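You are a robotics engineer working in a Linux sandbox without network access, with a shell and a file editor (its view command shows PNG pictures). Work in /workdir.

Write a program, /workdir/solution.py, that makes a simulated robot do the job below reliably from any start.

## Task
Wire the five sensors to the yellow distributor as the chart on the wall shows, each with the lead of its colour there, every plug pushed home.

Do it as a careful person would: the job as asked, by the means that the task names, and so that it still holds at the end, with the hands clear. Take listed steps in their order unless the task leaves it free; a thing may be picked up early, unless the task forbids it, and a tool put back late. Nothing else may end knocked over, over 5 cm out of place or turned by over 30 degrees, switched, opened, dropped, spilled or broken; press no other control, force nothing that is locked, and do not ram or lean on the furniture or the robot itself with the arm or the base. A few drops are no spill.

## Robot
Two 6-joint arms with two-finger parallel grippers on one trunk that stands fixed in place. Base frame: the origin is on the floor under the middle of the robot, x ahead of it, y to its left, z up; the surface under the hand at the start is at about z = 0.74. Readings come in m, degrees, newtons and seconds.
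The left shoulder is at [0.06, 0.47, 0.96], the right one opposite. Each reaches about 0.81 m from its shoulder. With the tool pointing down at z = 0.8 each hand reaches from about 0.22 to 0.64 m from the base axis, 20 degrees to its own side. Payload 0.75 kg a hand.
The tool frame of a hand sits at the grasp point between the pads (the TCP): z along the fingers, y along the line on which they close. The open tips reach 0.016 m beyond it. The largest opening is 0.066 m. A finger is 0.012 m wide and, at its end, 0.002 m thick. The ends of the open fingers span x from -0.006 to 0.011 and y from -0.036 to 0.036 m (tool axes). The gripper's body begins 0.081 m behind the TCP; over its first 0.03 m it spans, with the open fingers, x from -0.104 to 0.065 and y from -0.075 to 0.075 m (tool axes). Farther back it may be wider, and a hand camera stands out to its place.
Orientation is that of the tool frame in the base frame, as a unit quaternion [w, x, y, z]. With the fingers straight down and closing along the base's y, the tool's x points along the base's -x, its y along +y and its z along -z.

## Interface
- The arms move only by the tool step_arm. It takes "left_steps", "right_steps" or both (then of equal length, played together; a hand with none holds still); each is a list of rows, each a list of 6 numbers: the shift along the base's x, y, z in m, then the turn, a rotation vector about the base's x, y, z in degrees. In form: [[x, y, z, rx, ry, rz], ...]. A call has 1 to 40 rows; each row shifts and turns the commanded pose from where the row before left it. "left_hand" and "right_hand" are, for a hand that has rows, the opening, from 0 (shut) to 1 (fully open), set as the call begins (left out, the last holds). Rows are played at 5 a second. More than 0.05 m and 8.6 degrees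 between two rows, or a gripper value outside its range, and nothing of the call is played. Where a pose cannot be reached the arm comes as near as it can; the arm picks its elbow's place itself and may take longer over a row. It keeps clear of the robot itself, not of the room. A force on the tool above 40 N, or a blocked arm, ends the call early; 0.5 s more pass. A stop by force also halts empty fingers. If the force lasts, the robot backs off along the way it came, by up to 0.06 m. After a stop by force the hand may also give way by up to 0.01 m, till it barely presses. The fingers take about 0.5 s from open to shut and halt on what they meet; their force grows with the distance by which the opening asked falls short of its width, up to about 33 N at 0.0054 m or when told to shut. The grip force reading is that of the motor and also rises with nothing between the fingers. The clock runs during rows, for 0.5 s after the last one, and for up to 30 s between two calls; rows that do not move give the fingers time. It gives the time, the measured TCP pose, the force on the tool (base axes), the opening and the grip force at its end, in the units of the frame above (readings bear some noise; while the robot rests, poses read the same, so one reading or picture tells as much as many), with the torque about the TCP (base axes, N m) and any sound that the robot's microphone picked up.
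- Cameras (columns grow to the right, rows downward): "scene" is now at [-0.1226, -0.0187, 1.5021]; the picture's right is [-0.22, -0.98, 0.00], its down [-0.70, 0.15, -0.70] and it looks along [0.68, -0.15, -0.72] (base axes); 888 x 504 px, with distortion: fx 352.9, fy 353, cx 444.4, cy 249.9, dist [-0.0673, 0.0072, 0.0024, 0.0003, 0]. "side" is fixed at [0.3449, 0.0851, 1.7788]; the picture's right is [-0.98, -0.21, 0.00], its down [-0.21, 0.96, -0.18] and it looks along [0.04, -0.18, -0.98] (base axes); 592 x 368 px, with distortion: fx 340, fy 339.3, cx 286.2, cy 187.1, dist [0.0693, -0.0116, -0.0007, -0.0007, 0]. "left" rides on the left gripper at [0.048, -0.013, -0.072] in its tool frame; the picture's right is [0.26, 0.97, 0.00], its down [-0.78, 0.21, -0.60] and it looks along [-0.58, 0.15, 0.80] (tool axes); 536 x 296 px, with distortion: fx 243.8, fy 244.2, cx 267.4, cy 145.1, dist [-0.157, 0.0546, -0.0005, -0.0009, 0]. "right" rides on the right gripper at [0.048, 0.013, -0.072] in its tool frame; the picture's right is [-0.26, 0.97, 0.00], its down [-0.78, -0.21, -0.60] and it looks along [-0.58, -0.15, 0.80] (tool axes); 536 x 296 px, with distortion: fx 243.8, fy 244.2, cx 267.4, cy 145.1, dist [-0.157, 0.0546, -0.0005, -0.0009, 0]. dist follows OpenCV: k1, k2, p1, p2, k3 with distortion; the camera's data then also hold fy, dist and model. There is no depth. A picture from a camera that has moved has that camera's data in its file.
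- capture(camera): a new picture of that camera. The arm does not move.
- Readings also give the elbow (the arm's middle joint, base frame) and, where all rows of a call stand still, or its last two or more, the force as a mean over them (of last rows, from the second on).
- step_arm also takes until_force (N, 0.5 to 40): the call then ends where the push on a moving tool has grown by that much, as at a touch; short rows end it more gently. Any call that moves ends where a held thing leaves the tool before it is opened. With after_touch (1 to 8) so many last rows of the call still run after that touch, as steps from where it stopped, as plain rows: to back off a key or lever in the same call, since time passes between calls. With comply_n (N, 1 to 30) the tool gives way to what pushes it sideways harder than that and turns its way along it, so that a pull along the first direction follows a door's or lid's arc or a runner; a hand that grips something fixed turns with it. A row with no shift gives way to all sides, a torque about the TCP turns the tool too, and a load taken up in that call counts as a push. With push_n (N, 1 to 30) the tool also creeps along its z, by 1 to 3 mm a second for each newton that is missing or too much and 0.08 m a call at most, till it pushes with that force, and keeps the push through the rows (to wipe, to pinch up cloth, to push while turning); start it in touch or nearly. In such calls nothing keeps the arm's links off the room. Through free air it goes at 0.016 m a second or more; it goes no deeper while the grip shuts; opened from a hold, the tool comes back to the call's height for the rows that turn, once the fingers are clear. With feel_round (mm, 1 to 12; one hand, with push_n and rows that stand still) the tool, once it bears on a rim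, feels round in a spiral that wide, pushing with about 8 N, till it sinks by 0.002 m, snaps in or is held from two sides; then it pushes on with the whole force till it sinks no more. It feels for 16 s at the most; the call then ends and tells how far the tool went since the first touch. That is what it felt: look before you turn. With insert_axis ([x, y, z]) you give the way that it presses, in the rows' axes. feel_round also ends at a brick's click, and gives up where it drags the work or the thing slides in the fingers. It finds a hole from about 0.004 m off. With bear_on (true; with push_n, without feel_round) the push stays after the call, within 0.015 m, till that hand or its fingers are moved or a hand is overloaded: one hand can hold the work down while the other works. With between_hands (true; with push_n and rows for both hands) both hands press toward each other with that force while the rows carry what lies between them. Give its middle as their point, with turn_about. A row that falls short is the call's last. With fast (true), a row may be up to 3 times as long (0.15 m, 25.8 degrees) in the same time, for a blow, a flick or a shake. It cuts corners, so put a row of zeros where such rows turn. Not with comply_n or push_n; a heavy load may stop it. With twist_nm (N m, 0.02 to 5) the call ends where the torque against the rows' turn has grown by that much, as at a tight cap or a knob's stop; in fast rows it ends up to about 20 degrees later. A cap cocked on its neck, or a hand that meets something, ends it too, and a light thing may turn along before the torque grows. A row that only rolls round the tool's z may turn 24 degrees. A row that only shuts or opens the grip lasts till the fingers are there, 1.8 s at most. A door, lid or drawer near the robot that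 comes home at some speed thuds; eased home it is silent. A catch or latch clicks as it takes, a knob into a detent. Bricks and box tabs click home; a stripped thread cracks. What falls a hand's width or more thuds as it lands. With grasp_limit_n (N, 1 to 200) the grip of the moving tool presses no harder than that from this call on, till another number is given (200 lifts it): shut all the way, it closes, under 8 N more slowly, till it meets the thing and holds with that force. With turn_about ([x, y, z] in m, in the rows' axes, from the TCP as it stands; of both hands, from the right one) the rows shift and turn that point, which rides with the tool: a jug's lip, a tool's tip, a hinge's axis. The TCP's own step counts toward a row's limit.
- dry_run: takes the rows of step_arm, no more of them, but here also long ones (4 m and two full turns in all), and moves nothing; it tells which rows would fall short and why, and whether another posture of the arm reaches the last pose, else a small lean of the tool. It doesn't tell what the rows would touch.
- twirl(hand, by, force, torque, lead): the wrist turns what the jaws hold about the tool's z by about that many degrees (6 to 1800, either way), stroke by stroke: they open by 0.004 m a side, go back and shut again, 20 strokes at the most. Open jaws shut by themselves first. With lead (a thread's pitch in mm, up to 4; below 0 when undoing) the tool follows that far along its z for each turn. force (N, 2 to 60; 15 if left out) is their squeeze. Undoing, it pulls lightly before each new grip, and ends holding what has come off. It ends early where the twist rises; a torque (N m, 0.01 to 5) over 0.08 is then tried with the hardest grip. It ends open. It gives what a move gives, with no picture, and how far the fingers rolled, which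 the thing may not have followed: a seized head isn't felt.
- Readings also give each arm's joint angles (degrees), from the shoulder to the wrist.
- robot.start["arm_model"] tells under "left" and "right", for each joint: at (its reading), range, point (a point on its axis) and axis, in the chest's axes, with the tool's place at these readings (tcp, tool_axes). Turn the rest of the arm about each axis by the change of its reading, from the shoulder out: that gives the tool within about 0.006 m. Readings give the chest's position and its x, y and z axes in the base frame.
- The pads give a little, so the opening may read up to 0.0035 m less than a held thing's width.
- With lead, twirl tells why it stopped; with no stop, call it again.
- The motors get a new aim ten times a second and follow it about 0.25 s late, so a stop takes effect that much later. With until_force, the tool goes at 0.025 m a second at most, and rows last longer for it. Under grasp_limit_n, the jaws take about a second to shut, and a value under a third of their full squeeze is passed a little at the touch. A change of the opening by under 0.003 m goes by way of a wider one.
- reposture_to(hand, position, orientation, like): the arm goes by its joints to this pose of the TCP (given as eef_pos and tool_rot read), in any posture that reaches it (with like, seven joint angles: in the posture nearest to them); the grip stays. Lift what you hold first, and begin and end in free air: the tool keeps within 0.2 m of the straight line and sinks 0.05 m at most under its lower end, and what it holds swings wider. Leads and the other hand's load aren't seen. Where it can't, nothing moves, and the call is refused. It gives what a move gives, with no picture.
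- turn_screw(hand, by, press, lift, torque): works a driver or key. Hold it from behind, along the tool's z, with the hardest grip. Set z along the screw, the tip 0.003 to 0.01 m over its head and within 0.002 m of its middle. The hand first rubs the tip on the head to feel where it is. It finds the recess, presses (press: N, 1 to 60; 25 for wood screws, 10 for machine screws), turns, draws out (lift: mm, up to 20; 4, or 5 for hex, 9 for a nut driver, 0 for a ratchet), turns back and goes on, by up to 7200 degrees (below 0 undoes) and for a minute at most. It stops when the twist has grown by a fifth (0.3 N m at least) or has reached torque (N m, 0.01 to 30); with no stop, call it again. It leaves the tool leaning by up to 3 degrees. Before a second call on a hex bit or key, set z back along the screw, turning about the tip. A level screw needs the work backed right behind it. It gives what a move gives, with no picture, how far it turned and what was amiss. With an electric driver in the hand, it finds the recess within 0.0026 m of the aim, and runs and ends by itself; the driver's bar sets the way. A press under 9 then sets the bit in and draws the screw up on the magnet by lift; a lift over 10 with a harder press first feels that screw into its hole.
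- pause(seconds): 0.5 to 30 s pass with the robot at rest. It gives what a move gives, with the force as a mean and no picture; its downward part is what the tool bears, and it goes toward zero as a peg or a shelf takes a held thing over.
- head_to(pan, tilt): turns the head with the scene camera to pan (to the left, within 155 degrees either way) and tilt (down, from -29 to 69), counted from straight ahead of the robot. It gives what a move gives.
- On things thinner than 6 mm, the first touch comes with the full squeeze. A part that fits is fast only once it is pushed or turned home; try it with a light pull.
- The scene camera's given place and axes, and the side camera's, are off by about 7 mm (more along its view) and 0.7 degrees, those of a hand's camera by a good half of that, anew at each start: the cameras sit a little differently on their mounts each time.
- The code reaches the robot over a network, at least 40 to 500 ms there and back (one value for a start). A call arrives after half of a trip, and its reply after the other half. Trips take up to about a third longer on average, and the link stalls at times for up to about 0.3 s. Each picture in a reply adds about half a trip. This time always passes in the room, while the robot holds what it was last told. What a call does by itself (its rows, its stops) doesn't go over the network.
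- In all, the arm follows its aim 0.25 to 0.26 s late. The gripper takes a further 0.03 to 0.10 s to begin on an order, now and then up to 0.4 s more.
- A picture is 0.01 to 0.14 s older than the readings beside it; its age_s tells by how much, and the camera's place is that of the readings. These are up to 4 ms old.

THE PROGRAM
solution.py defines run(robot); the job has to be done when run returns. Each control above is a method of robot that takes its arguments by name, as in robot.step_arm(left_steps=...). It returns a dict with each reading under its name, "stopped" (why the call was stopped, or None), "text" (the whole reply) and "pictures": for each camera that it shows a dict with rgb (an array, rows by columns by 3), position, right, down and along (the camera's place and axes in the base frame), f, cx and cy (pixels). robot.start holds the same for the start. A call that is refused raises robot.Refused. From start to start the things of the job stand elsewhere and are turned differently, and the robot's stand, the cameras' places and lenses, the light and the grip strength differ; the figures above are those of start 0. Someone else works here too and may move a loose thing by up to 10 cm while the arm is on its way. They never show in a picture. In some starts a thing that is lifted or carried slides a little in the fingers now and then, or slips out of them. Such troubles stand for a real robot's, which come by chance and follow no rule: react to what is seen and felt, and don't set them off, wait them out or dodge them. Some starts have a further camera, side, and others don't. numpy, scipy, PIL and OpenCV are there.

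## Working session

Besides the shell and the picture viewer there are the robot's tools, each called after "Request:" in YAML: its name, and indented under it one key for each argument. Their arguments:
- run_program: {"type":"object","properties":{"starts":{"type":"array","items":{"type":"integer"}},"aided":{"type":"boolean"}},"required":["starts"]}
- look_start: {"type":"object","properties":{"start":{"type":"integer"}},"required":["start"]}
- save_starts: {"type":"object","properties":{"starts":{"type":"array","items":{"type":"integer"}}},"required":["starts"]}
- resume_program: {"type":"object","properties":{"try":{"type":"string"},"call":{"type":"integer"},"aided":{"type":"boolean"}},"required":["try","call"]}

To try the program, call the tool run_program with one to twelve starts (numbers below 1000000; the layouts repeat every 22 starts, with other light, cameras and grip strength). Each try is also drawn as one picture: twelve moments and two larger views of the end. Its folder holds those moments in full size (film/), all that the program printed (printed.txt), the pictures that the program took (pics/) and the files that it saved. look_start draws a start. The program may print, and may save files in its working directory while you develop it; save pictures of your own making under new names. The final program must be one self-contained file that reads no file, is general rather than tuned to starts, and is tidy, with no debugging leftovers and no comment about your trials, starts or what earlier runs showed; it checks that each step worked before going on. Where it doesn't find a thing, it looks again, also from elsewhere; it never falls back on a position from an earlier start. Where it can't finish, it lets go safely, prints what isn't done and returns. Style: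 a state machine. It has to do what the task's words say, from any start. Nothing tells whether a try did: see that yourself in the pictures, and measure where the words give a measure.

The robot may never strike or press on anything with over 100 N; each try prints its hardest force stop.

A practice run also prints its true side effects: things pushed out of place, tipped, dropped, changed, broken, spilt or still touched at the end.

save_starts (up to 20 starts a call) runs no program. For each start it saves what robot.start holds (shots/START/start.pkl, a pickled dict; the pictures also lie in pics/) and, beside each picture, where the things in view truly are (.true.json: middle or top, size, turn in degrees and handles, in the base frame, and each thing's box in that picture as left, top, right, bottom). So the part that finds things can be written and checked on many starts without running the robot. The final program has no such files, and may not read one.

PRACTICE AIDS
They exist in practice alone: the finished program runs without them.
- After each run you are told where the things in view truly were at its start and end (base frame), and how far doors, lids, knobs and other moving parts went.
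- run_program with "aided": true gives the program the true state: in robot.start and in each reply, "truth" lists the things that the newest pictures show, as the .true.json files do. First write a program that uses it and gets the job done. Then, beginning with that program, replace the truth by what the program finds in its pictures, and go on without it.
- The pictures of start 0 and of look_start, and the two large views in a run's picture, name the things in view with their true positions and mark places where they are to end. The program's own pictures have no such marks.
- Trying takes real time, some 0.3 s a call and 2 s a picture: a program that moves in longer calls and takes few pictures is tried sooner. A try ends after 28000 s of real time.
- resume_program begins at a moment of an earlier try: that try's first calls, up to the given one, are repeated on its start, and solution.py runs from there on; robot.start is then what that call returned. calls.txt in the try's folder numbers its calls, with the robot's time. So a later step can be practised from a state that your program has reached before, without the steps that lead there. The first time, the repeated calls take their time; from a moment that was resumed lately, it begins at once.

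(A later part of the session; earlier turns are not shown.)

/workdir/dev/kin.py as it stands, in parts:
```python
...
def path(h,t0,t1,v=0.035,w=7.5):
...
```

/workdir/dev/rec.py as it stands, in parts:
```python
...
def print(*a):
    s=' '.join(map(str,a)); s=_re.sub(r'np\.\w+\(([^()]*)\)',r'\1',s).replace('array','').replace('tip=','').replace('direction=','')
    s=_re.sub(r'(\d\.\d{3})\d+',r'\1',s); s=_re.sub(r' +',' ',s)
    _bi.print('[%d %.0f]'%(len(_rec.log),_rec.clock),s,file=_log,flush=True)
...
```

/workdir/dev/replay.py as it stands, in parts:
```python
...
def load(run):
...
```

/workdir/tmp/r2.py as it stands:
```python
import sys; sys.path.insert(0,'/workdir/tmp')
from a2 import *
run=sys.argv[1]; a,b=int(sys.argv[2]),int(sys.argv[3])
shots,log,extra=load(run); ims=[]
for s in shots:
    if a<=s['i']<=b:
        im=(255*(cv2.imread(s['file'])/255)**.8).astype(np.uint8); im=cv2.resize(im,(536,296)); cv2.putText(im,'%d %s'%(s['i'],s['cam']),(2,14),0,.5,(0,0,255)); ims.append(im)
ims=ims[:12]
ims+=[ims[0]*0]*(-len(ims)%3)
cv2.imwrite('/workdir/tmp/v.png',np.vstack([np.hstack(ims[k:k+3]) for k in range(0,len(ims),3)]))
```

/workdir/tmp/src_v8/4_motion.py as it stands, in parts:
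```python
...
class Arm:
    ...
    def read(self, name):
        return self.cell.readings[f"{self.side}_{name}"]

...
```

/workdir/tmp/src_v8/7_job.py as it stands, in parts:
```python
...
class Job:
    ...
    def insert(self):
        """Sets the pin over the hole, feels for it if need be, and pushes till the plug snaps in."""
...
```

View /workdir/tmp/v.png

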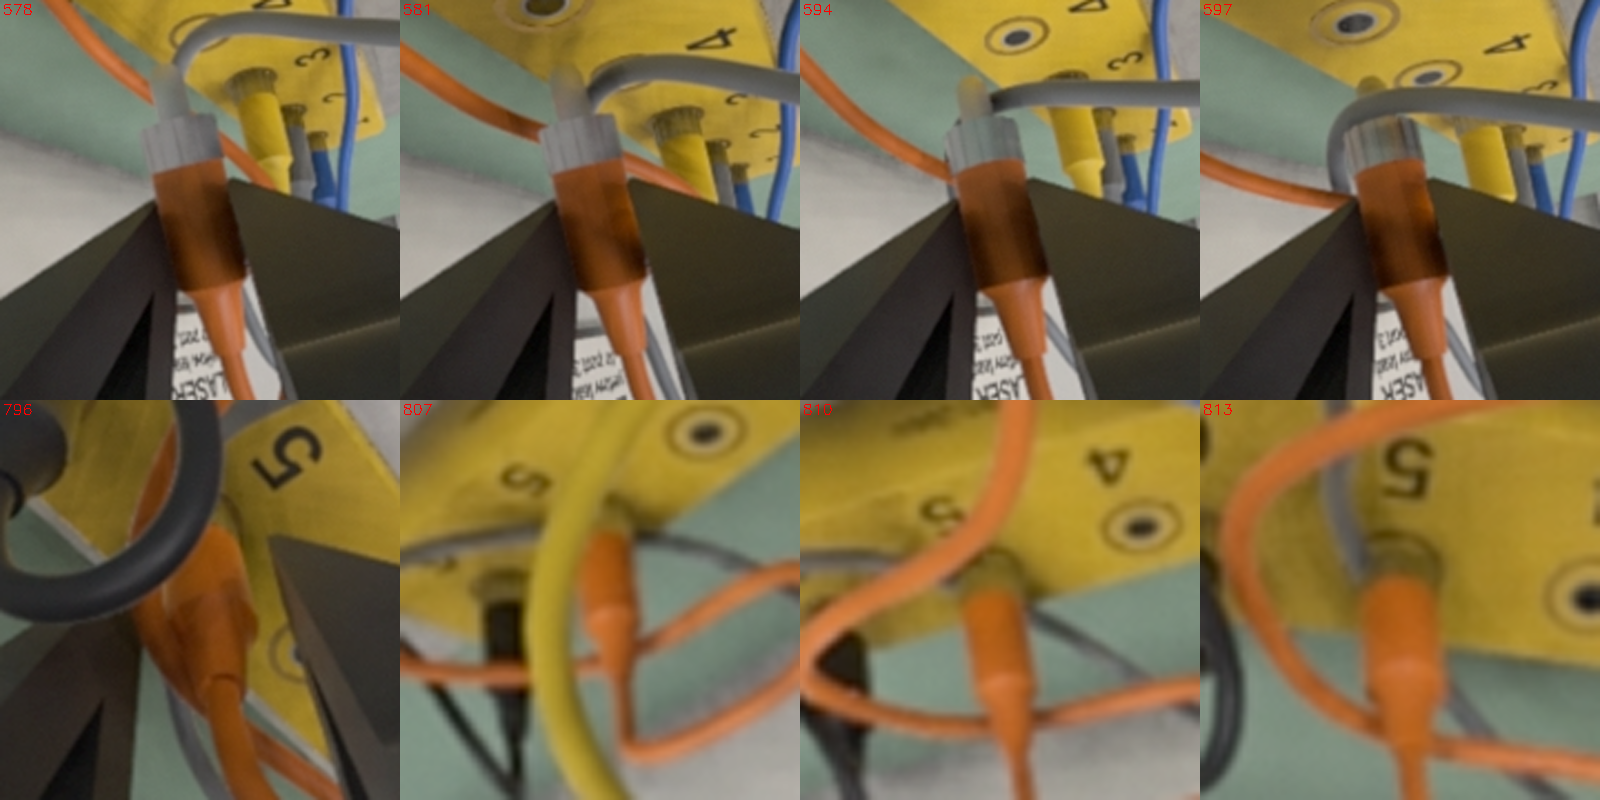

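```bash
cd /workdir; export OMP_NUM_THREADS=1; cat > tmp/s1.py <<'E'
import pickle,glob,re,numpy as np,sys
sys.path.insert(0,'/workdir')
rows=[]
for d in sorted(glob.glob('runs/02[5-8]*')):
    L=open(d+'/log.txt').read().split('\n')
    i=0
    while i<len(L):
        if '== insert' in L[i]:
            j=i+1; deps=[]; snap=None
            while j<len(L) and '==' not in L[j]:
                m=re.search(r'depth \[\s*(\S+)\s+(\S+)\s+(\S+?)\s*\] \[(.*)\]',L[j])
                if m:
                    e=(round(-float(m[3]),1),round(float(m[4].split(',')[2])))
                    if not deps or deps[-1]!=e: deps.append(e)
                if 'snap' in L[j] and snap is None: snap=len(deps)
                j+=1
            nxt=L[j].split('== ')[1].split()[0] if j<len(L) and '== ' in L[j] else '?'
            k=j+1; loose=''
            col,sock=L[i].split()[-2:]
            while k<len(L) and '==' not in L[k]:
                if 'LOOSE' in L[k] and '(%s,'%sock in L[k]: loose=L[k].split('LOOSE')[1]
                k+=1
            rows.append((d[5:],L[i].split()[0],col,sock,snap,deps,nxt,loose))
        i+=1
from collections import Counter
print(len(rows),Counter((r[4],r[6]) for r in rows))
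for r in rows:
    if r[7] or r[6]!='release' or r[4] is None or r[4]>2: print(*r)
a=np.array([r[5][-1][0] for r in rows if r[6]=='release' and not r[7]]); print(np.percentile(a,[0,1,5,25,50,75,95,100]))
E
python tmp/s1.py
```

```text
193 Counter({(1, 'release'): 152, (2, 'release'): 16, (None, 'aim'): 16, (3, 'release'): 6, (None, 'carry'): 1, (1, '?'): 1, (4, 'release'): 1})
027_start44 [255 grey 1 None [(0.4, 0), (1.0, 11)] aim 
027_start44 [360 yellow 2 None [(-0.9, 0), (3.4, 6), (3.7, 17)] aim 
027_start44 [405 yellow 2 None [(9.7, 4), (14.4, 11), (14.8, 18)] aim 
027_start44 [432 yellow 2 None [(6.1, 3), (15.5, 12), (17.5, 18)] carry 
027_start44 [449 yellow 2 None [(10.8, 4), (15.4, 9), (16.4, 18)] aim 
027_start44 [1056 blue 0 None [(-0.2, 0), (5.7, 1), (5.8, 14)] aim 
027_start44 [1084 blue 0 None [(0.2, 0), (2.1, 6)] aim 
027_start45 [433 yellow 2 None [(4.3, -2), (15.7, 8), (16.3, 15)] aim 
027_start51 [143 blue 0 None [(-0.4, 1), (7.9, 0), (9.7, 16)] aim 
027_start51 [221 blue 0 None [(0.1, -1), (6.7, 0), (7.7, 12)] aim 
027_start51 [299 blue 0 None [(-0.2, 1), (8.3, 12)] aim 
027_start51 [435 blue 0 None [(-1.6, -1), (6.5, 1), (7.7, 14)] aim 
027_start51 [659 grey 1 None [(-0.6, 1), (6.2, 1), (8.6, 13)] aim 
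027_start51 [704 grey 1 None [(4.1, -2), (7.0, 10), (7.3, 18)] aim 
027_start51 [1020 black 10 None [(-0.1, -1), (6.6, 2), (7.3, 11)] aim 
027_start51 [1129 black 5 1 [(1.6, -1)] ? 
028_start46 [597 orange 4 3 [(3.6, -1), (7.4, 6), (8.2, 19), (9.5, 24)] release  [(4, 16, 5)]
028_start49 [355 yellow 2 4 [(1.5, -1), (8.4, 6), (8.6, 17), (8.9, 22), (10.0, 24)] release  [(2, 16, 6)]
028_start65 [318 yellow 2 None [(4.3, -1), (8.9, 7), (9.1, 19), (9.5, 21), (9.7, 19)] aim 
028_start65 [400 yellow 2 3 [(4.5, -1), (7.5, 11), (7.7, 18), (8.5, 20)] release  [(1, 16, 7), (2, 16, 5)]
028_start65 [783 yellow 2 3 [(1.0, 1), (6.4, 6), (7.3, 17), (9.7, 24)] release 
028_start67 [315 yellow 6 3 [(2.0, 2), (6.7, 8), (7.1, 20), (12.1, 23)] release 
028_start73 [191 grey 1 3 [(1.1, 1), (6.8, 2), (8.5, 13), (11.0, 16)] release 
028_start73 [246 grey 9 None [(9.2, 8), (17.2, 1), (18.5, 20)] aim 
028_start73 [478 grey 1 3 [(0.9, 0), (9.6, 19), (9.9, 19), (12.6, 24)] release  [(1, 16, 5)]
[ 9.1   9.24  9.65 10.1  10.5  10.8  11.35 12.6 ]
```

```bash
cd /workdir; export OMP_NUM_THREADS=1; cat > tmp/s2.py <<'E'
import pickle,glob,re,numpy as np,sys
H=[.772]*6+[.782,.776,.770,.774,.772]
for d in sorted(glob.glob('runs/02[7-8]*')):
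    L=open(d+'/log.txt').read().split('\n'); cur=[]
    for i,l in enumerate(L):
        m=re.search(r'standing (\w+) \[.*\] (\d+) (\S+) (\S+) (\S+)$',l)
        if m: cur.append((m[1],int(m[2]),float(m[3]),float(m[4]),float(m[5])))
        if 'doubtful' in l:
            a,b=re.findall(r'\[([\d, ]*)\]',l.split('doubtful')[1]); order=eval('['+b+']'); loose=L[i+1].split('LOOSE')[1] if 'LOOSE' in L[i+1] else ''
            print(d[5:],l.split()[0],'doubt',a,'loose',loose,'|',' '.join('%s%s:%.1f/%d/%.1f'%(c[0][:3],order[k] if len(cur)==len(order) else '',c[2],c[1],c[3]) for k,c in enumerate(cur) if c[2]>0.7 or c[3]<1.15 or c[4]>.46)); cur=[]
E
python tmp/s2.py
```

```text
027_start43 [578 doubt 7, 0 loose  [(7, 16, 2), (0, 16, 2)] | blu7:2.6/2/1.6 blu0:3.0/5/1.5
027_start44 [819 doubt 7 loose  | blu7:1.8/2/1.3 gre1:-1.0/5/1.1 yel2:-1.0/5/1.1
027_start44 [1181 doubt 9 loose  | gre9:6.2/4/0.8 gre1:-1.0/5/1.1 yel2:-0.6/5/1.1
027_start45 [937 doubt 1 loose  [(1, 18, 3)] | blu7:0.8/3/1.5 gre1:3.6/5/1.2
027_start45 [1256 doubt 7 loose  [(7, 15, 4)] | blu7:2.0/3/1.6 yel6:1.0/2/1.7
028_start46 [777 doubt 4, 5 loose  [(4, 16, 4)] | gre1:-1.0/5/1.1 ora4:1.4/5/1.1 bla5:3.0/4/1.5
028_start46 [825 doubt  loose  [(4, 16, 4)] | ora4:1.2/5/1.1
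028_start48 [639 doubt  loose  | gre1:-1.0/5/1.1
028_start49 [616 doubt 2 loose  [(2, 16, 5)] | gre1:-0.8/5/1.1 yel2:1.8/4/1.3
028_start49 [654 doubt 2 loose  [(2, 16, 4)] | blu7:0.8/2/1.4 gre1:-1.0/5/1.1 yel2:2.6/4/1.3
028_start49 [689 doubt 2 loose  [(2, 16, 3)] | blu7:0.8/2/1.4 gre1:-0.8/5/1.1 yel2:2.6/4/1.3
028_start49 [762 doubt 4, 5 loose  [(4, 16, 4), (5, 16, 4)] | blu7:0.8/2/1.4 gre1:-1.0/5/1.1 ora4:2.4/5/1.3 bla5:2.8/4/1.6
028_start49 [810 doubt  loose  | gre1:-1.0/5/1.1
028_start52 [838 doubt 1 loose  | gre1:-0.6/5/0.8 ora4:1.0/5/1.3
028_start57 [740 doubt  loose  | blu7:1.2/2/1.4
028_start59 [1052 doubt 1 loose  | gre1:3.0/5/1.2
028_start59 [1089 doubt  loose  | 
028_start64 [624 doubt  loose  | 
028_start65 [674 doubt 1, 2 loose  [(1, 16, 3), (2, 16, 5)] | gre1:2.2/5/1.0 yel2:2.6/5/1.2
028_start65 [723 doubt 2 loose  [(2, 17, 4)] | blu7:1.0/2/1.4 yel2:3.2/5/1.3
028_start65 [760 doubt 2 loose  [(2, 17, 3)] | gre1:-1.0/5/1.1 yel2:2.8/5/1.3
028_start65 [816 doubt  loose  | gre1:-1.0/5/1.1
028_start66 [599 doubt  loose  | 
028_start67 [563 doubt  loose  | gre1:-1.0/5/1.1 yel2:-1.0/5/1.1
028_start73 [785 doubt 1 loose  [(1, 16, 5)] | blu0:0.8/4/1.5 gre1:2.0/5/1.2
028_start73 [826 doubt 0 loose  | blu0:1.4/4/1.4
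028_start73 [865 doubt  loose  | blu7:1.0/2/1.4
```

```bash
cd /workdir; for r in runs/027* runs/028*; do awk -v r=${r#runs/} '/==/{s=$0} /Setback|pop/{print r, substr(s,1,40), "|", substr($0,1,130)}' $r/log.txt; done | grep -v "^027" | sed 's/028_start//' | cut -c1-170
```

```text
46 [316 543] == release grey 1  | [320 549]  > heard: pop | stopped in row 8 (right): the force on the tool passed its limit at 40 N (the readings are from after th
46 [316 543] == release grey 1  | [320 549] Setback: the right arm was stopped on its way.
46 [320 549] == recover grey 1  | [323 557]  > heard: pop
46 [361 622] == take grey 9  | [363 624] Setback: the pose is out of the right arm's reach.
46 [659 1194] == take black 10  | [669 1214] Setback: the fingers missed the black plug.
48 [527 882] == take black 5  | [544 912] Setback: the fingers don't get round the black plug.
48 [552 927] == take black 5  | [567 950] Setback: the black plug is not where it was expected.
49 [689 1233] == press yellow 2  | [701 1259]  > heard: pop
52 [371 680] == release yellow 2  | [376 688] Setback: the right arm was stopped on its way.
52 [376 688] == recover yellow 2  | [378 691]  > heard: pop, pop
52 [423 770] == guess grey 9  | [423 770] Setback: no plug of the grey lead is found where it can be gripped.
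52 [448 812] == take grey 9  | [451 822] Setback: the grey plug lies awkwardly for this grip.
52 [481 875] == take grey 9  | [484 884] Setback: the grey plug is not where it was expected.
52 [565 1021] == take orange 4  | [574 1035] Setback: the orange plug is not where it was expected.
54 [307 619] == release grey 1  | [311 627] Setback: the right arm was stopped on its way.
54 [311 627] == recover grey 1  | [317 638]  > heard: pop | stopped in row 4 (right): the force on the tool passed its limit at 40 N (the readings are from after th
54 [311 627] == recover grey 1  | [318 646]  > heard: pop
54 [387 773] == take grey 9  | [389 782] Setback: the grey plug is not where it was expected.
54 [434 866] == guess grey 9  | [434 866] Setback: no plug of the grey lead is found where it can be gripped.
54 [483 961] == take grey 9  | [486 970] Setback: the left arm doesn't get through.
54 [494 984] == find grey 9  | [497 990] Setback: the left arm doesn't get through.
54 [545 1084] == guess grey 9  | [545 1084] Setback: no plug of the grey lead is found where it can be gripped.
54 [590 1179] == take grey 9  | [592 1186] Setback: the grey plug is not where it was expected.
54 [637 1272] == take grey 9  | [640 1283] Setback: the left arm doesn't get through.
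54 [651 1300] == find grey 9  | [653 1305] Setback: the left arm doesn't get through.
54 [702 1401] == take grey 9  | [704 1404] Setback: the grey plug is not where it was expected.
54 [715 1427] == find grey 9  | [717 1434] Setback: the left arm doesn't get through.
54 [769 1531] == take grey 9  | [772 1538] Setback: the grey plug is not where it was expected.
57 [335 585] == unplug yellow 6  | [343 601]  > heard: pop
57 [479 844] == take orange 4  | [489 866] Setback: the orange plug is not where it was expected.
59 [224 437] == take grey 1  | [226 445] Setback: the right arm doesn't get through.
59 [535 1048] == take orange 8  | [547 1069] Setback: the fingers don't get round the orange plug.
59 [555 1084] == take orange 8  | [563 1097] Setback: the orange plug is not where it was expected.
59 [711 1381] == take black 10  | [727 1409] Setback: the black plug is not where it was expected.
59 [841 1638] == carry black 5  | [842 1641] Setback: the plug slipped out of the right hand.
59 [876 1697] == take black 5  | [878 1702] Setback: the black plug is not where it was expected.
59 [913 1769] == take black 5  | [915 1775] Setback: the black plug is not where it was expected.
59 [950 1834] == take black 5  | [952 1843] Setback: the black plug lies awkwardly for this grip.
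59 [957 1856] == unplug black 5  | [965 1875]  > heard: pop | hardest press of base, trunk or arm so far: 47 N
64 [443 875] == find black 10  | [445 879] Setback: the left arm doesn't get through.
64 [451 886] == find black 10  | [453 890] Setback: the left arm doesn't get through.
64 [459 898] == find black 10  | [461 901] Setback: the left arm doesn't get through.
64 [488 949] == take black 10  | [504 979] Setback: the fingers don't get round the black plug.
65 [760 1284] == press yellow 2  | [767 1297]  > heard: pop
66 [221 372] == take grey 1  | [234 392] Setback: the fingers don't get round the grey plug.
66 [489 839] == take black 10  | [497 856] Setback: the black plug is not where it was expected.
73 [199 378] == release grey 1  | [204 386] Setback: the right arm was stopped on its way.
73 [204 386] == recover grey 1  | [210 395]  > heard: pop, thud | stopped in row 4 (right): the force on the tool passed its limit at 40 N (the readings are from af
73 [240 447] == carry grey 9  | [241 455]  > heard: pop
73 [364 675] == unplug grey 1  | [374 695]  > heard: pop
73 [396 745] == take grey 1  | [403 755] Setback: the grey plug is not where it was expected.
```

```bash
cd /workdir; export OMP_NUM_THREADS=1; for x in "46 287 323" "52 335 380" "54 270 320" "73 160 212"; do set -- $x; echo "#### $1"; awk -F'[][ ]' -v a=$2 -v b=$3 '$2>=a && $2<=b' runs/028_start$1/log.txt | grep -E "take (l|r)|carry -?[0-9]|hover|>.*(stopped|heard)|== (straighten|release|reseat|hand_on)|truth|eased off" | cut -c1-150; done; cat > tmp/s3.py <<'E'
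import pickle,sys,numpy as np
np.set_printoptions(precision=3,suppress=True,linewidth=200)
run=sys.argv[1]; a,b=int(sys.argv[2]),int(sys.argv[3]); side=sys.argv[4]; col=sys.argv[5]
log,extra=pickle.load(open('runs/%s/log.pkl'%run,'rb'))
for i in range(a-1,b):
    n,k,r=log[i]
    t=[(x['centre'],x.get('tilt')) for x in r.get('truth',[]) if x['name']==col+' plug']
    st=k.get(side+'_steps')
    print(i+1,n,len(st) if st else '',{a:b for a,b in k.items() if 'steps' not in a and 'axis' not in a},r.get(side+'_eef_pos'),r.get(side+'_contact_force'),r.get(side+'_width'),np.round(r.get(side+'_joint angles',[])).astype(int),r.get('heard') or '',t)
E
```

```text
#### 46
[287 481] == release grey 9 
[288 482] eased off [1.0, -0.1, 0.0]
[291 488]  truth [([0.447, -0.405, 0.747], -175.0, 87), ([0.369, -0.254, 0.787], -95.0, 1)]
[294 494] take right [25.21 0. ] False Plug(([ 0.455, -0.426, 0.744]), ([ 0.051, -0.996, -0.067]), score=0.894) carry
[302 513] carry 75.0 0.744 -0.214 [ 0.446 -2.386 0.839 119.559 -13.009 -76.051]
[304 519] hover [27.1 0.352 23.716] [ 0.847 -0.001 0.531] 1.526 [75. 57.922] 27.059
[315 541]  > the right went: [0.0, 0.0, -0.005] | heard: snap | stopped in row 3 (right): it sank and bears again, or is held from two sides
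[316 543] == release grey 1 
[317 544] eased off [-2.7, -2.2, 8.0]
[320 549]  > heard: pop | stopped in row 8 (right): the force on the tool passed its limit at 40 N (the readings are from after the stop)
[323 557]  > heard: pop
#### 52
[341 631] hover [24.641 -0.198 21.448] [ 0.898 -0.004 0.44 ] 1.583 [75. 63.921] 23.182
[346 639] == straighten yellow 2 
[361 658] hover [22.17 0.077 25.299] [ 0.822 -0.003 0.57 ] 1.627 [75. 55.259] 23.517
[370 678]  > the right went: [0.000, 0.000, -0.006] | heard: snap | stopped in row 3 (right): it sank and bears again, or is held from two sides
[371 680] == release yellow 2 
[373 682] eased off [-0.7, 1.1, 1.0]
[376 688]  > stopped in row 10 (right): the force on the tool passed its limit at 40 N (the readings are from after the stop)
[378 691]  > heard: pop, pop
#### 54
[270 552] == straighten grey 1 
[285 576] hover [23.949 -0.069 25.657] [ 0.857 -0.003 0.514] 1.389 [80. 59.036] 24.911
[288 580] == straighten grey 1 
[299 597] hover [21.617 0.019 28.818] [0.783 0. 0.622] 1.474 [80. 51.544] 24.899
[306 617]  > the right went: [-0.001, -0.000, -0.008] | heard: snap | stopped in row 3 (right): it sank and bears again, or is held from two sides
[307 619] == release grey 1 
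[308 620] eased off [-2.5, -1.4, 7.6]
[311 627]  > stopped in row 8 (right): the force on the tool passed its limit at 40 N (the readings are from after the stop)
[316 636]  > stopped in row 5 (right): the force on the tool passed its limit at 40 N (the readings are from after the stop)
[317 638]  > heard: pop | stopped in row 4 (right): the force on the tool passed its limit at 40 N (the readings are from after the stop)
[318 646]  > heard: pop
#### 73
[163 295] hover [21.212 0.887 28.301] [0.753 0.009 0.658] 1.793 [ 0. 48.873] 24.075
[169 310]  > the right went: [0.000, 0.0, -0.004] | heard: snap | stopped in row 3 (right): it sank and bears again, or is held from two sides
[170 311] == release grey 9 
[171 312] eased off [-1.8, -3.1, 6.8]
[174 318]  truth [([0.487, -0.236, 0.748], -154.0, 80), ([0.369, -0.104, 0.787], -90.0, 0)]
[177 324] take right [25.21 0. ] False Plug(([ 0.497, -0.258, 0.744]), ([ 0.295, -0.951, -0.096]), score=0.932) carry
[185 342] carry 80.0 0.684 -0.154 [ -0.051 -4.041 1.713 89.364 -33.964 -33.379]
[187 348] hover [24.186 0.951 25.533] [0.8 0.007 0.6 ] 1.652 [80. 53.155] 25.077
[197 374]  > the right went: [-0.002, -0.000, -0.006] | stopped in row 3 (right): it sank and bears again, or is held from two sides
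[199 378]  > heard: snap
[199 378] == release grey 1 
[201 380] eased off [3.5, 6.5, 5.3]
[204 386]  > stopped in row 9 (right): the force on the tool passed its limit at 40 N (the readings are from after the stop)
[209 393]  > stopped in row 5 (right): the force on the tool passed its limit at 40 N (the readings are from after the stop)
[210 395]  > heard: pop, thud | stopped in row 4 (right): the force on the tool passed its limit at 40 N (the readings are from after the stop)
```

```bash
cd /workdir; export OMP_NUM_THREADS=1; python tmp/s3.py 028_start46 316 324 right grey; python tmp/s3.py 028_start52 371 380 right grey;  python tmp/s3.py 028_start54 307 320 right grey; python tmp/s3.py 028_start73 199 212 right grey; python tmp/r2.py 028_start46 285 324; cp tmp/v.png tmp/v1.png; python tmp/r2.py 028_start73 168 214; cp tmp/v.png tmp/v2.png;python tmp/r2.py 028_start54 240 325; cp tmp/v.png tmp/v3.png; python tmp/r2.py 028_start52 330 382; cp tmp/v.png tmp/v4.png
```

```text
316 step_arm 6 {'push_n': 16} [0.4927, -0.1492, 0.8051] [-9.2, -5.2, 19.8] 0.0109 [  21   43    0  104  107   50 -145]  [([0.485, -0.142, 0.785], 1), ([0.369, -0.254, 0.787], 0)]
317 step_arm 2 {} [0.4926, -0.1489, 0.8051] [-2.7, -2.2, 8.0] 0.0109 [  21   43    0  104  106   49 -144]  [([0.485, -0.142, 0.785], 1), ([0.369, -0.254, 0.787], 0)]
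318 step_arm 3 {'grasp_limit_n': 200, 'right_hand': 0.30303030303030304} [0.4924, -0.1488, 0.8055] [-0.2, 0.5, 0.7] 0.0195 [  21   43    0  104  106   50 -144]  [([0.485, -0.142, 0.785], 1), ([0.369, -0.254, 0.787], 0)]
319 step_arm 3 {} [0.484, -0.1755, 0.81] [5.3, 3.1, -5.9] 0.0195 [  18   39    0  108  103   50 -143]  [([0.485, -0.142, 0.785], 1), ([0.369, -0.254, 0.787], 0)]
320 step_arm 12 {} [0.4419, -0.2246, 0.8417] [-6.1, 1.1, 3.4] 0.0195 [  12   30    0  119   92   55 -141] pop [([0.484, -0.143, 0.787], 5), ([0.371, -0.317, 0.838], 12)]
321 step_arm 3 {'grasp_limit_n': 200, 'right_hand': 0.3939393939393939} [0.4426, -0.2229, 0.8409] [-6.6, -0.7, 3.2] 0.0257 [  12   30    0  118   92   54 -141]  [([0.484, -0.143, 0.787], 4), ([0.374, -0.318, 0.838], 19)]
322 step_arm 5 {} [0.4428, -0.2464, 0.8809] [6.3, 2.5, -4.9] 0.0257 [   8   23    0  120   86   57 -134]  [([0.484, -0.143, 0.787], 4), ([0.375, -0.337, 0.88], 13)]
323 step_arm 18 {} [0.292, -0.471, 1.0346] [0.7, -1.7, -3.8] 0.0257 [ -1 -22   0 117   1  88  -1] pop [([0.332, -0.427, 0.868], 10), ([0.249, -0.442, 1.131], 78)]
324 head_to  {'pan': -6, 'tilt': 48} [0.2921, -0.4712, 1.0351] [2.0, -2.6, -3.3] 0.0257 [ -1 -22   0 117   0  88  -1]  [([0.33, -0.432, 0.869], 10), ([0.249, -0.442, 1.131], 78)]
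371 step_arm 6 {'push_n': 16} [0.5315, -0.0783, 0.7938] [-6.7, -6.3, 16.8] 0.0106 [  28   51    0   83   90   40 -125]  [([0.536, -0.042, 0.786], 2), ([0.419, -0.154, 0.789], 1)]
372 step_arm 2 {} [0.5314, -0.0783, 0.7938] [-5.0, -3.6, 9.5] 0.0106 [  28   51    0   82   89   40 -123]  [([0.536, -0.042, 0.786], 2), ([0.419, -0.154, 0.789], 1)]
373 step_arm 2 {} [0.5314, -0.0779, 0.794] [-0.7, 1.1, 1.0] 0.0105 [  28   50    0   82   88   39 -121]  [([0.536, -0.042, 0.786], 2), ([0.419, -0.154, 0.789], 1)]
374 step_arm 3 {'grasp_limit_n': 200, 'right_hand': 0.30303030303030304} [0.532, -0.0792, 0.7927] [2.7, 1.8, 0.8] 0.0194 [  28   50    0   82   87   39 -121]  [([0.536, -0.043, 0.786], 3), ([0.419, -0.154, 0.789], 1)]
375 step_arm 3 {} [0.5222, -0.1024, 0.8057] [8.0, 4.7, -5.9] 0.0194 [  26   46    0   88   87   40 -122]  [([0.536, -0.043, 0.786], 3), ([0.419, -0.154, 0.789], 2)]
376 step_arm 12 {} [0.4521, -0.135, 0.8631] [-3.2, 4.0, -0.8] 0.0195 [  24   31    0  104   82   48 -123]  [([0.531, -0.05, 0.788], 23), ([0.42, -0.159, 0.79], 15)]
377 step_arm 3 {'grasp_limit_n': 200, 'right_hand': 0.3939393939393939} [0.4529, -0.1355, 0.8625] [-2.5, 4.0, -2.4] 0.0259 [  24   31    0  104   82   48 -123]  [([0.531, -0.05, 0.788], 23), ([0.42, -0.159, 0.79], 14)]
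378 step_arm 5 {} [0.4597, -0.1665, 0.903] [7.5, 3.7, -5.4] 0.026 [  20   25    0  105   75   52 -117] pop, pop [([0.525, -0.074, 0.819], 54), ([0.412, -0.223, 0.819], 11)]
379 step_arm 17 {} [0.3001, -0.4718, 1.0401] [5.5, 1.1, 2.4] 0.026 [  1 -22   0 116  -2  87  -3]  [([0.287, -0.44, 0.922], 25), ([0.26, -0.44, 1.012], 9)]
380 head_to  {'pan': -6, 'tilt': 48} [0.2997, -0.472, 1.0402] [5.8, 0.7, 1.3] 0.026 [  1 -22   0 116  -2  87  -3]  [([0.27, -0.462, 0.919], 25), ([0.25, -0.448, 1.011], 16)]
307 step_arm 6 {'push_n': 16} [0.4266, 0.0067, 0.7936] [-6.2, -7.7, 17.2] 0.0108 [  42   46    0   90   96   31 -122]  [([0.435, 0.009, 0.785], 4), ([0.319, -0.104, 0.787], 1)]
308 step_arm 2 {} [0.4266, 0.0067, 0.7937] [-2.5, -1.4, 7.6] 0.0108 [  43   46    0   90   95   31 -120]  [([0.435, 0.009, 0.786], 4), ([0.319, -0.104, 0.787], 1)]
309 step_arm 3 {'grasp_limit_n': 200, 'right_hand': 0.30303030303030304} [0.4265, 0.0062, 0.7931] [0.7, 0.1, -0.8] 0.0199 [  43   46    0   90   94   31 -120]  [([0.435, 0.009, 0.786], 3), ([0.319, -0.104, 0.787], 1)]
310 step_arm 3 {} [0.4214, -0.0224, 0.7979] [5.9, 6.0, -6.0] 0.0199 [  41   42    0   96   94   31 -121]  [([0.435, 0.009, 0.786], 2), ([0.319, -0.104, 0.787], 1)]
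311 step_arm 12 {} [0.3807, -0.07, 0.8188] [-2.5, 3.1, -2.8] 0.0199 [  38   32    0  109   87   35 -119]  [([0.432, 0.001, 0.786], 21), ([0.32, -0.109, 0.789], 15)]
312 step_arm  {'grasp_limit_n': 200, 'left_hand': 0.3939393939393939} [0.3812, -0.0696, 0.8191] [-2.2, 3.7, -1.8] 0.0199 [  38   32    0  108   87   35 -119]  [([0.432, 0.002, 0.787], 20), ([0.32, -0.109, 0.789], 14)]
313 step_arm  {} [0.3813, -0.0693, 0.8192] [-1.5, 3.1, -2.8] 0.0199 [  38   32    0  108   87   35 -119]  [([0.432, 0.002, 0.787], 19), ([0.319, -0.109, 0.789], 14)]
314 step_arm  {} [0.3816, -0.0692, 0.8192] [-1.5, 4.6, -4.0] 0.0199 [  38   32    0  108   87   35 -119]  [([0.432, 0.002, 0.787], 19), ([0.319, -0.109, 0.789], 13)]
315 step_arm 3 {'grasp_limit_n': 200, 'right_hand': 0.3939393939393939} [0.3789, -0.0678, 0.8182] [-1.8, 2.6, -2.2] 0.0258 [  39   32    0  108   87   34 -118]  [([0.432, 0.002, 0.787], 18), ([0.319, -0.108, 0.789], 12)]
316 step_arm 5 {} [0.3649, -0.073, 0.8143] [-0.9, 6.1, -5.3] 0.0258 [  39   32    0  110   83   35 -114]  [([0.431, 0.001, 0.787], 22), ([0.318, -0.11, 0.789], 17)]
317 step_arm 20 {} [0.3622, -0.077, 0.8197] [2.2, 0.2, 3.0] 0.0258 [  39   30    0  109   75   36 -105] pop [([0.434, 0.006, 0.789], 5), ([0.367, -0.164, 0.826], 21)]
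318 step_arm 36 {} [0.2931, -0.4706, 1.0261] [1.0, 1.2, -4.9] 0.0258 [  2 -22   0 119  -2  85   3] pop [([0.331, -0.405, 0.875], 16), ([0.243, -0.469, 1.119], 76)]
319 head_to  {'pan': -6, 'tilt': 48} [0.2932, -0.4708, 1.0264] [0.2, 1.0, -5.1] 0.0258 [  2 -22   0 119  -2  85   3]  [([0.328, -0.432, 0.872], 14), ([0.243, -0.469, 1.12], 76)]
320 capture  {'camera': 'scene'} None None None []  [([0.328, -0.436, 0.871], 14), ([0.243, -0.469, 1.12], 76)]
199 step_arm 8 {'push_n': 19} [0.4899, 0.0032, 0.8] [3.8, 5.4, 16.1] 0.0111 [  37   53    0   79   97   38 -124] snap [([0.485, 0.01, 0.786], 5), ([0.369, -0.104, 0.787], 0)]
200 step_arm 2 {} [0.4897, 0.0022, 0.7997] [2.2, 5.8, 11.2] 0.0111 [  37   53    0   79   96   37 -122]  [([0.484, 0.009, 0.786], 3), ([0.369, -0.104, 0.787], 0)]
201 step_arm 2 {} [0.4892, 0.0013, 0.7994] [3.5, 6.5, 5.3] 0.0111 [  37   52    0   79   94   36 -120]  [([0.484, 0.008, 0.785], 2), ([0.369, -0.104, 0.787], 0)]
202 step_arm 3 {'grasp_limit_n': 200, 'right_hand': 0.30303030303030304} [0.4886, 0.0012, 0.7987] [-1.4, -1.4, 0.1] 0.02 [  37   52    0   79   93   36 -120]  [([0.484, 0.008, 0.785], 2), ([0.369, -0.104, 0.787], 0)]
203 step_arm 3 {} [0.4813, -0.0341, 0.7934] [7.8, 5.8, -5.7] 0.02 [  34   49    0   86   93   37 -121]  [([0.484, 0.007, 0.786], 3), ([0.369, -0.104, 0.787], 0)]
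204 step_arm 12 {} [0.4454, -0.0984, 0.8228] [-1.2, 4.0, -3.0] 0.02 [  30   37    0  102   88   42 -123]  [([0.481, 0.002, 0.786], 22), ([0.368, -0.109, 0.789], 15)]
205 step_arm  {'grasp_limit_n': 200, 'left_hand': 0.3939393939393939} [0.4457, -0.0982, 0.8228] [-1.2, 3.3, -4.1] 0.02 [  30   37    0  102   88   42 -123]  [([0.481, 0.002, 0.787], 21), ([0.368, -0.109, 0.789], 14)]
206 step_arm  {} [0.446, -0.0983, 0.8226] [-1.0, 4.8, -3.8] 0.02 [  30   37    0  102   88   42 -123]  [([0.481, 0.002, 0.787], 21), ([0.368, -0.109, 0.789], 14)]
207 step_arm  {} [0.4462, -0.0982, 0.8226] [0.2, 3.7, -3.2] 0.02 [  30   37    0  102   88   42 -123]  [([0.481, 0.002, 0.787], 20), ([0.368, -0.109, 0.789], 14)]
208 step_arm 3 {'grasp_limit_n': 200, 'right_hand': 0.3939393939393939} [0.4465, -0.0985, 0.8221] [-0.6, 4.2, -4.2] 0.0257 [  30   37    0  102   88   42 -123]  [([0.481, 0.002, 0.787], 20), ([0.368, -0.109, 0.789], 13)]
209 step_arm 5 {} [0.4353, -0.1011, 0.8171] [1.1, 6.2, -4.9] 0.0257 [  30   36    0  103   85   41 -119]  [([0.48, 0.001, 0.787], 24), ([0.367, -0.11, 0.789], 17)]
210 step_arm 20 {} [0.4331, -0.1039, 0.823] [1.5, 0.1, 2.8] 0.0257 [  30   35    0  102   79   42 -111] pop, thud [([0.484, 0.006, 0.79], 6), ([0.34, -0.188, 0.758], 56)]
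211 step_arm 36 {} [0.2954, -0.4631, 1.0295] [4.6, 0.6, -0.1] 0.0257 [  1 -22   0 118   1  86   0]  [([0.484, 0.006, 0.79], 6), ([0.34, -0.188, 0.758], 55)]
212 head_to  {'pan': -6, 'tilt': 48} [0.2953, -0.4632, 1.0294] [3.8, 0.4, 0.5] 0.0257 [  1 -22   0 118   1  86   0]  [([0.484, 0.006, 0.79], 6), ([0.34, -0.188, 0.758], 55)]
```

View /workdir/tmp/v1.png

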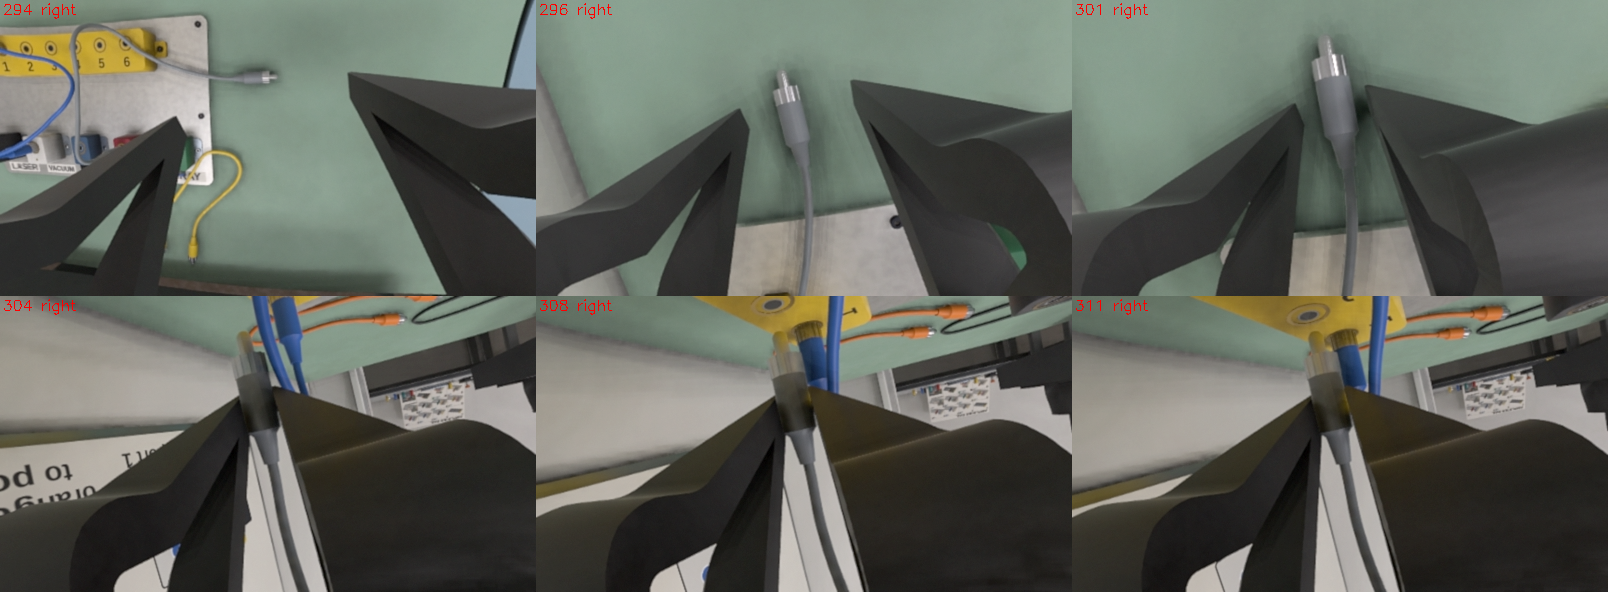

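View /workdir/tmp/v2.png

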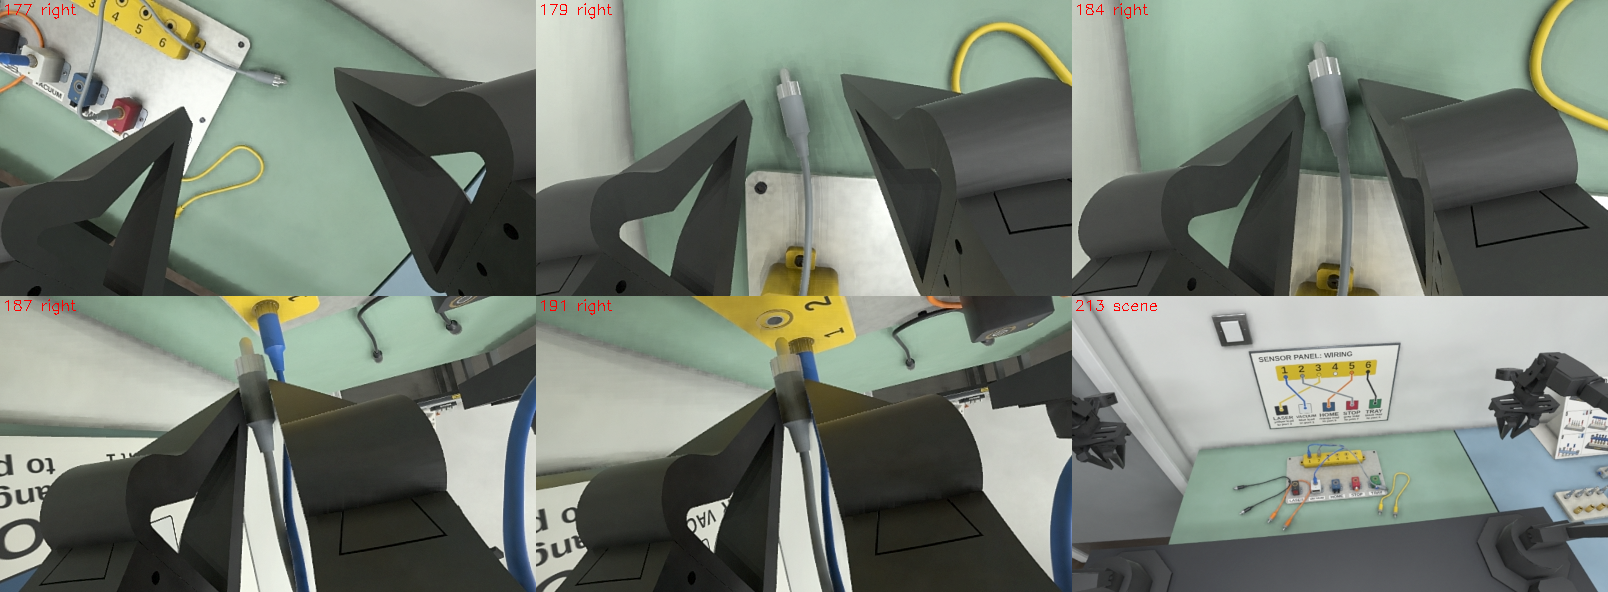

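```bash
cd /workdir; export OMP_NUM_THREADS=1; cat > tmp/s4.py <<'E'
import pickle,glob,re,numpy as np,sys
out=[]
for d in sorted(glob.glob('runs/02[3-8]*')):
    try: log,extra=pickle.load(open(d+'/log.pkl','rb'))
    except Exception: continue
    L=open(d+'/log.txt').read().split('\n'); az=None
    states={(s[0],s[1]):s for s in extra.get('states',[])}
    for i,l in enumerate(L):
        m=re.search(r'hover .*\[\s*(\S+)\s+(\S+?)\s*\] \S+$',l)
        if m: az=(float(m[1]),float(m[2]))
        if '== release' in l:
            n=int(l.split()[0][1:]); s=states.get((n,'release'))
            if not s: continue
            side='left' if 'left_steps' in log[n][1] else 'right'
            j=i+1; txt=''
            while j<len(L) and '==' not in L[j]: txt+=L[j]; j+=1
            res=('STOP ' if 'passed its limit' in txt else '')+('POP ' if 'pop' in txt else '')+('loose' if 'LOOSE' in txt else '')
            out.append((s[2],s[3],s[4] is not None,side,az,d[5:],n,res,sorted(s[5])))
for o in sorted(out,key=lambda o:(o[0],o[1],o[2],o[3],o[4])):
    if o[1]<6 or o[7]: print(o[0],o[1],'2nd' if o[2] else '1st',o[3],'az %d tilt %d'%o[4],o[5],o[6],o[7])
from collections import Counter
print(Counter((o[0],o[1],o[2],o[3],int(round(o[4][0]/20)*20)) for o in out if o[1]>5))
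E
python tmp/s4.py
```

```text
Traceback (most recent call last):
  File "/workdir/tmp/s4.py", line 19, in <module>
    for o in sorted(out,key=lambda o:(o[0],o[1],o[2],o[3],o[4])):
             ~~~~~~^^^^^^^^^^^^^^^^^^^^^^^^^^^^^^^^^^^^^^^^^^^^^
TypeError: '<' not supported between instances of 'tuple' and 'NoneType'
```

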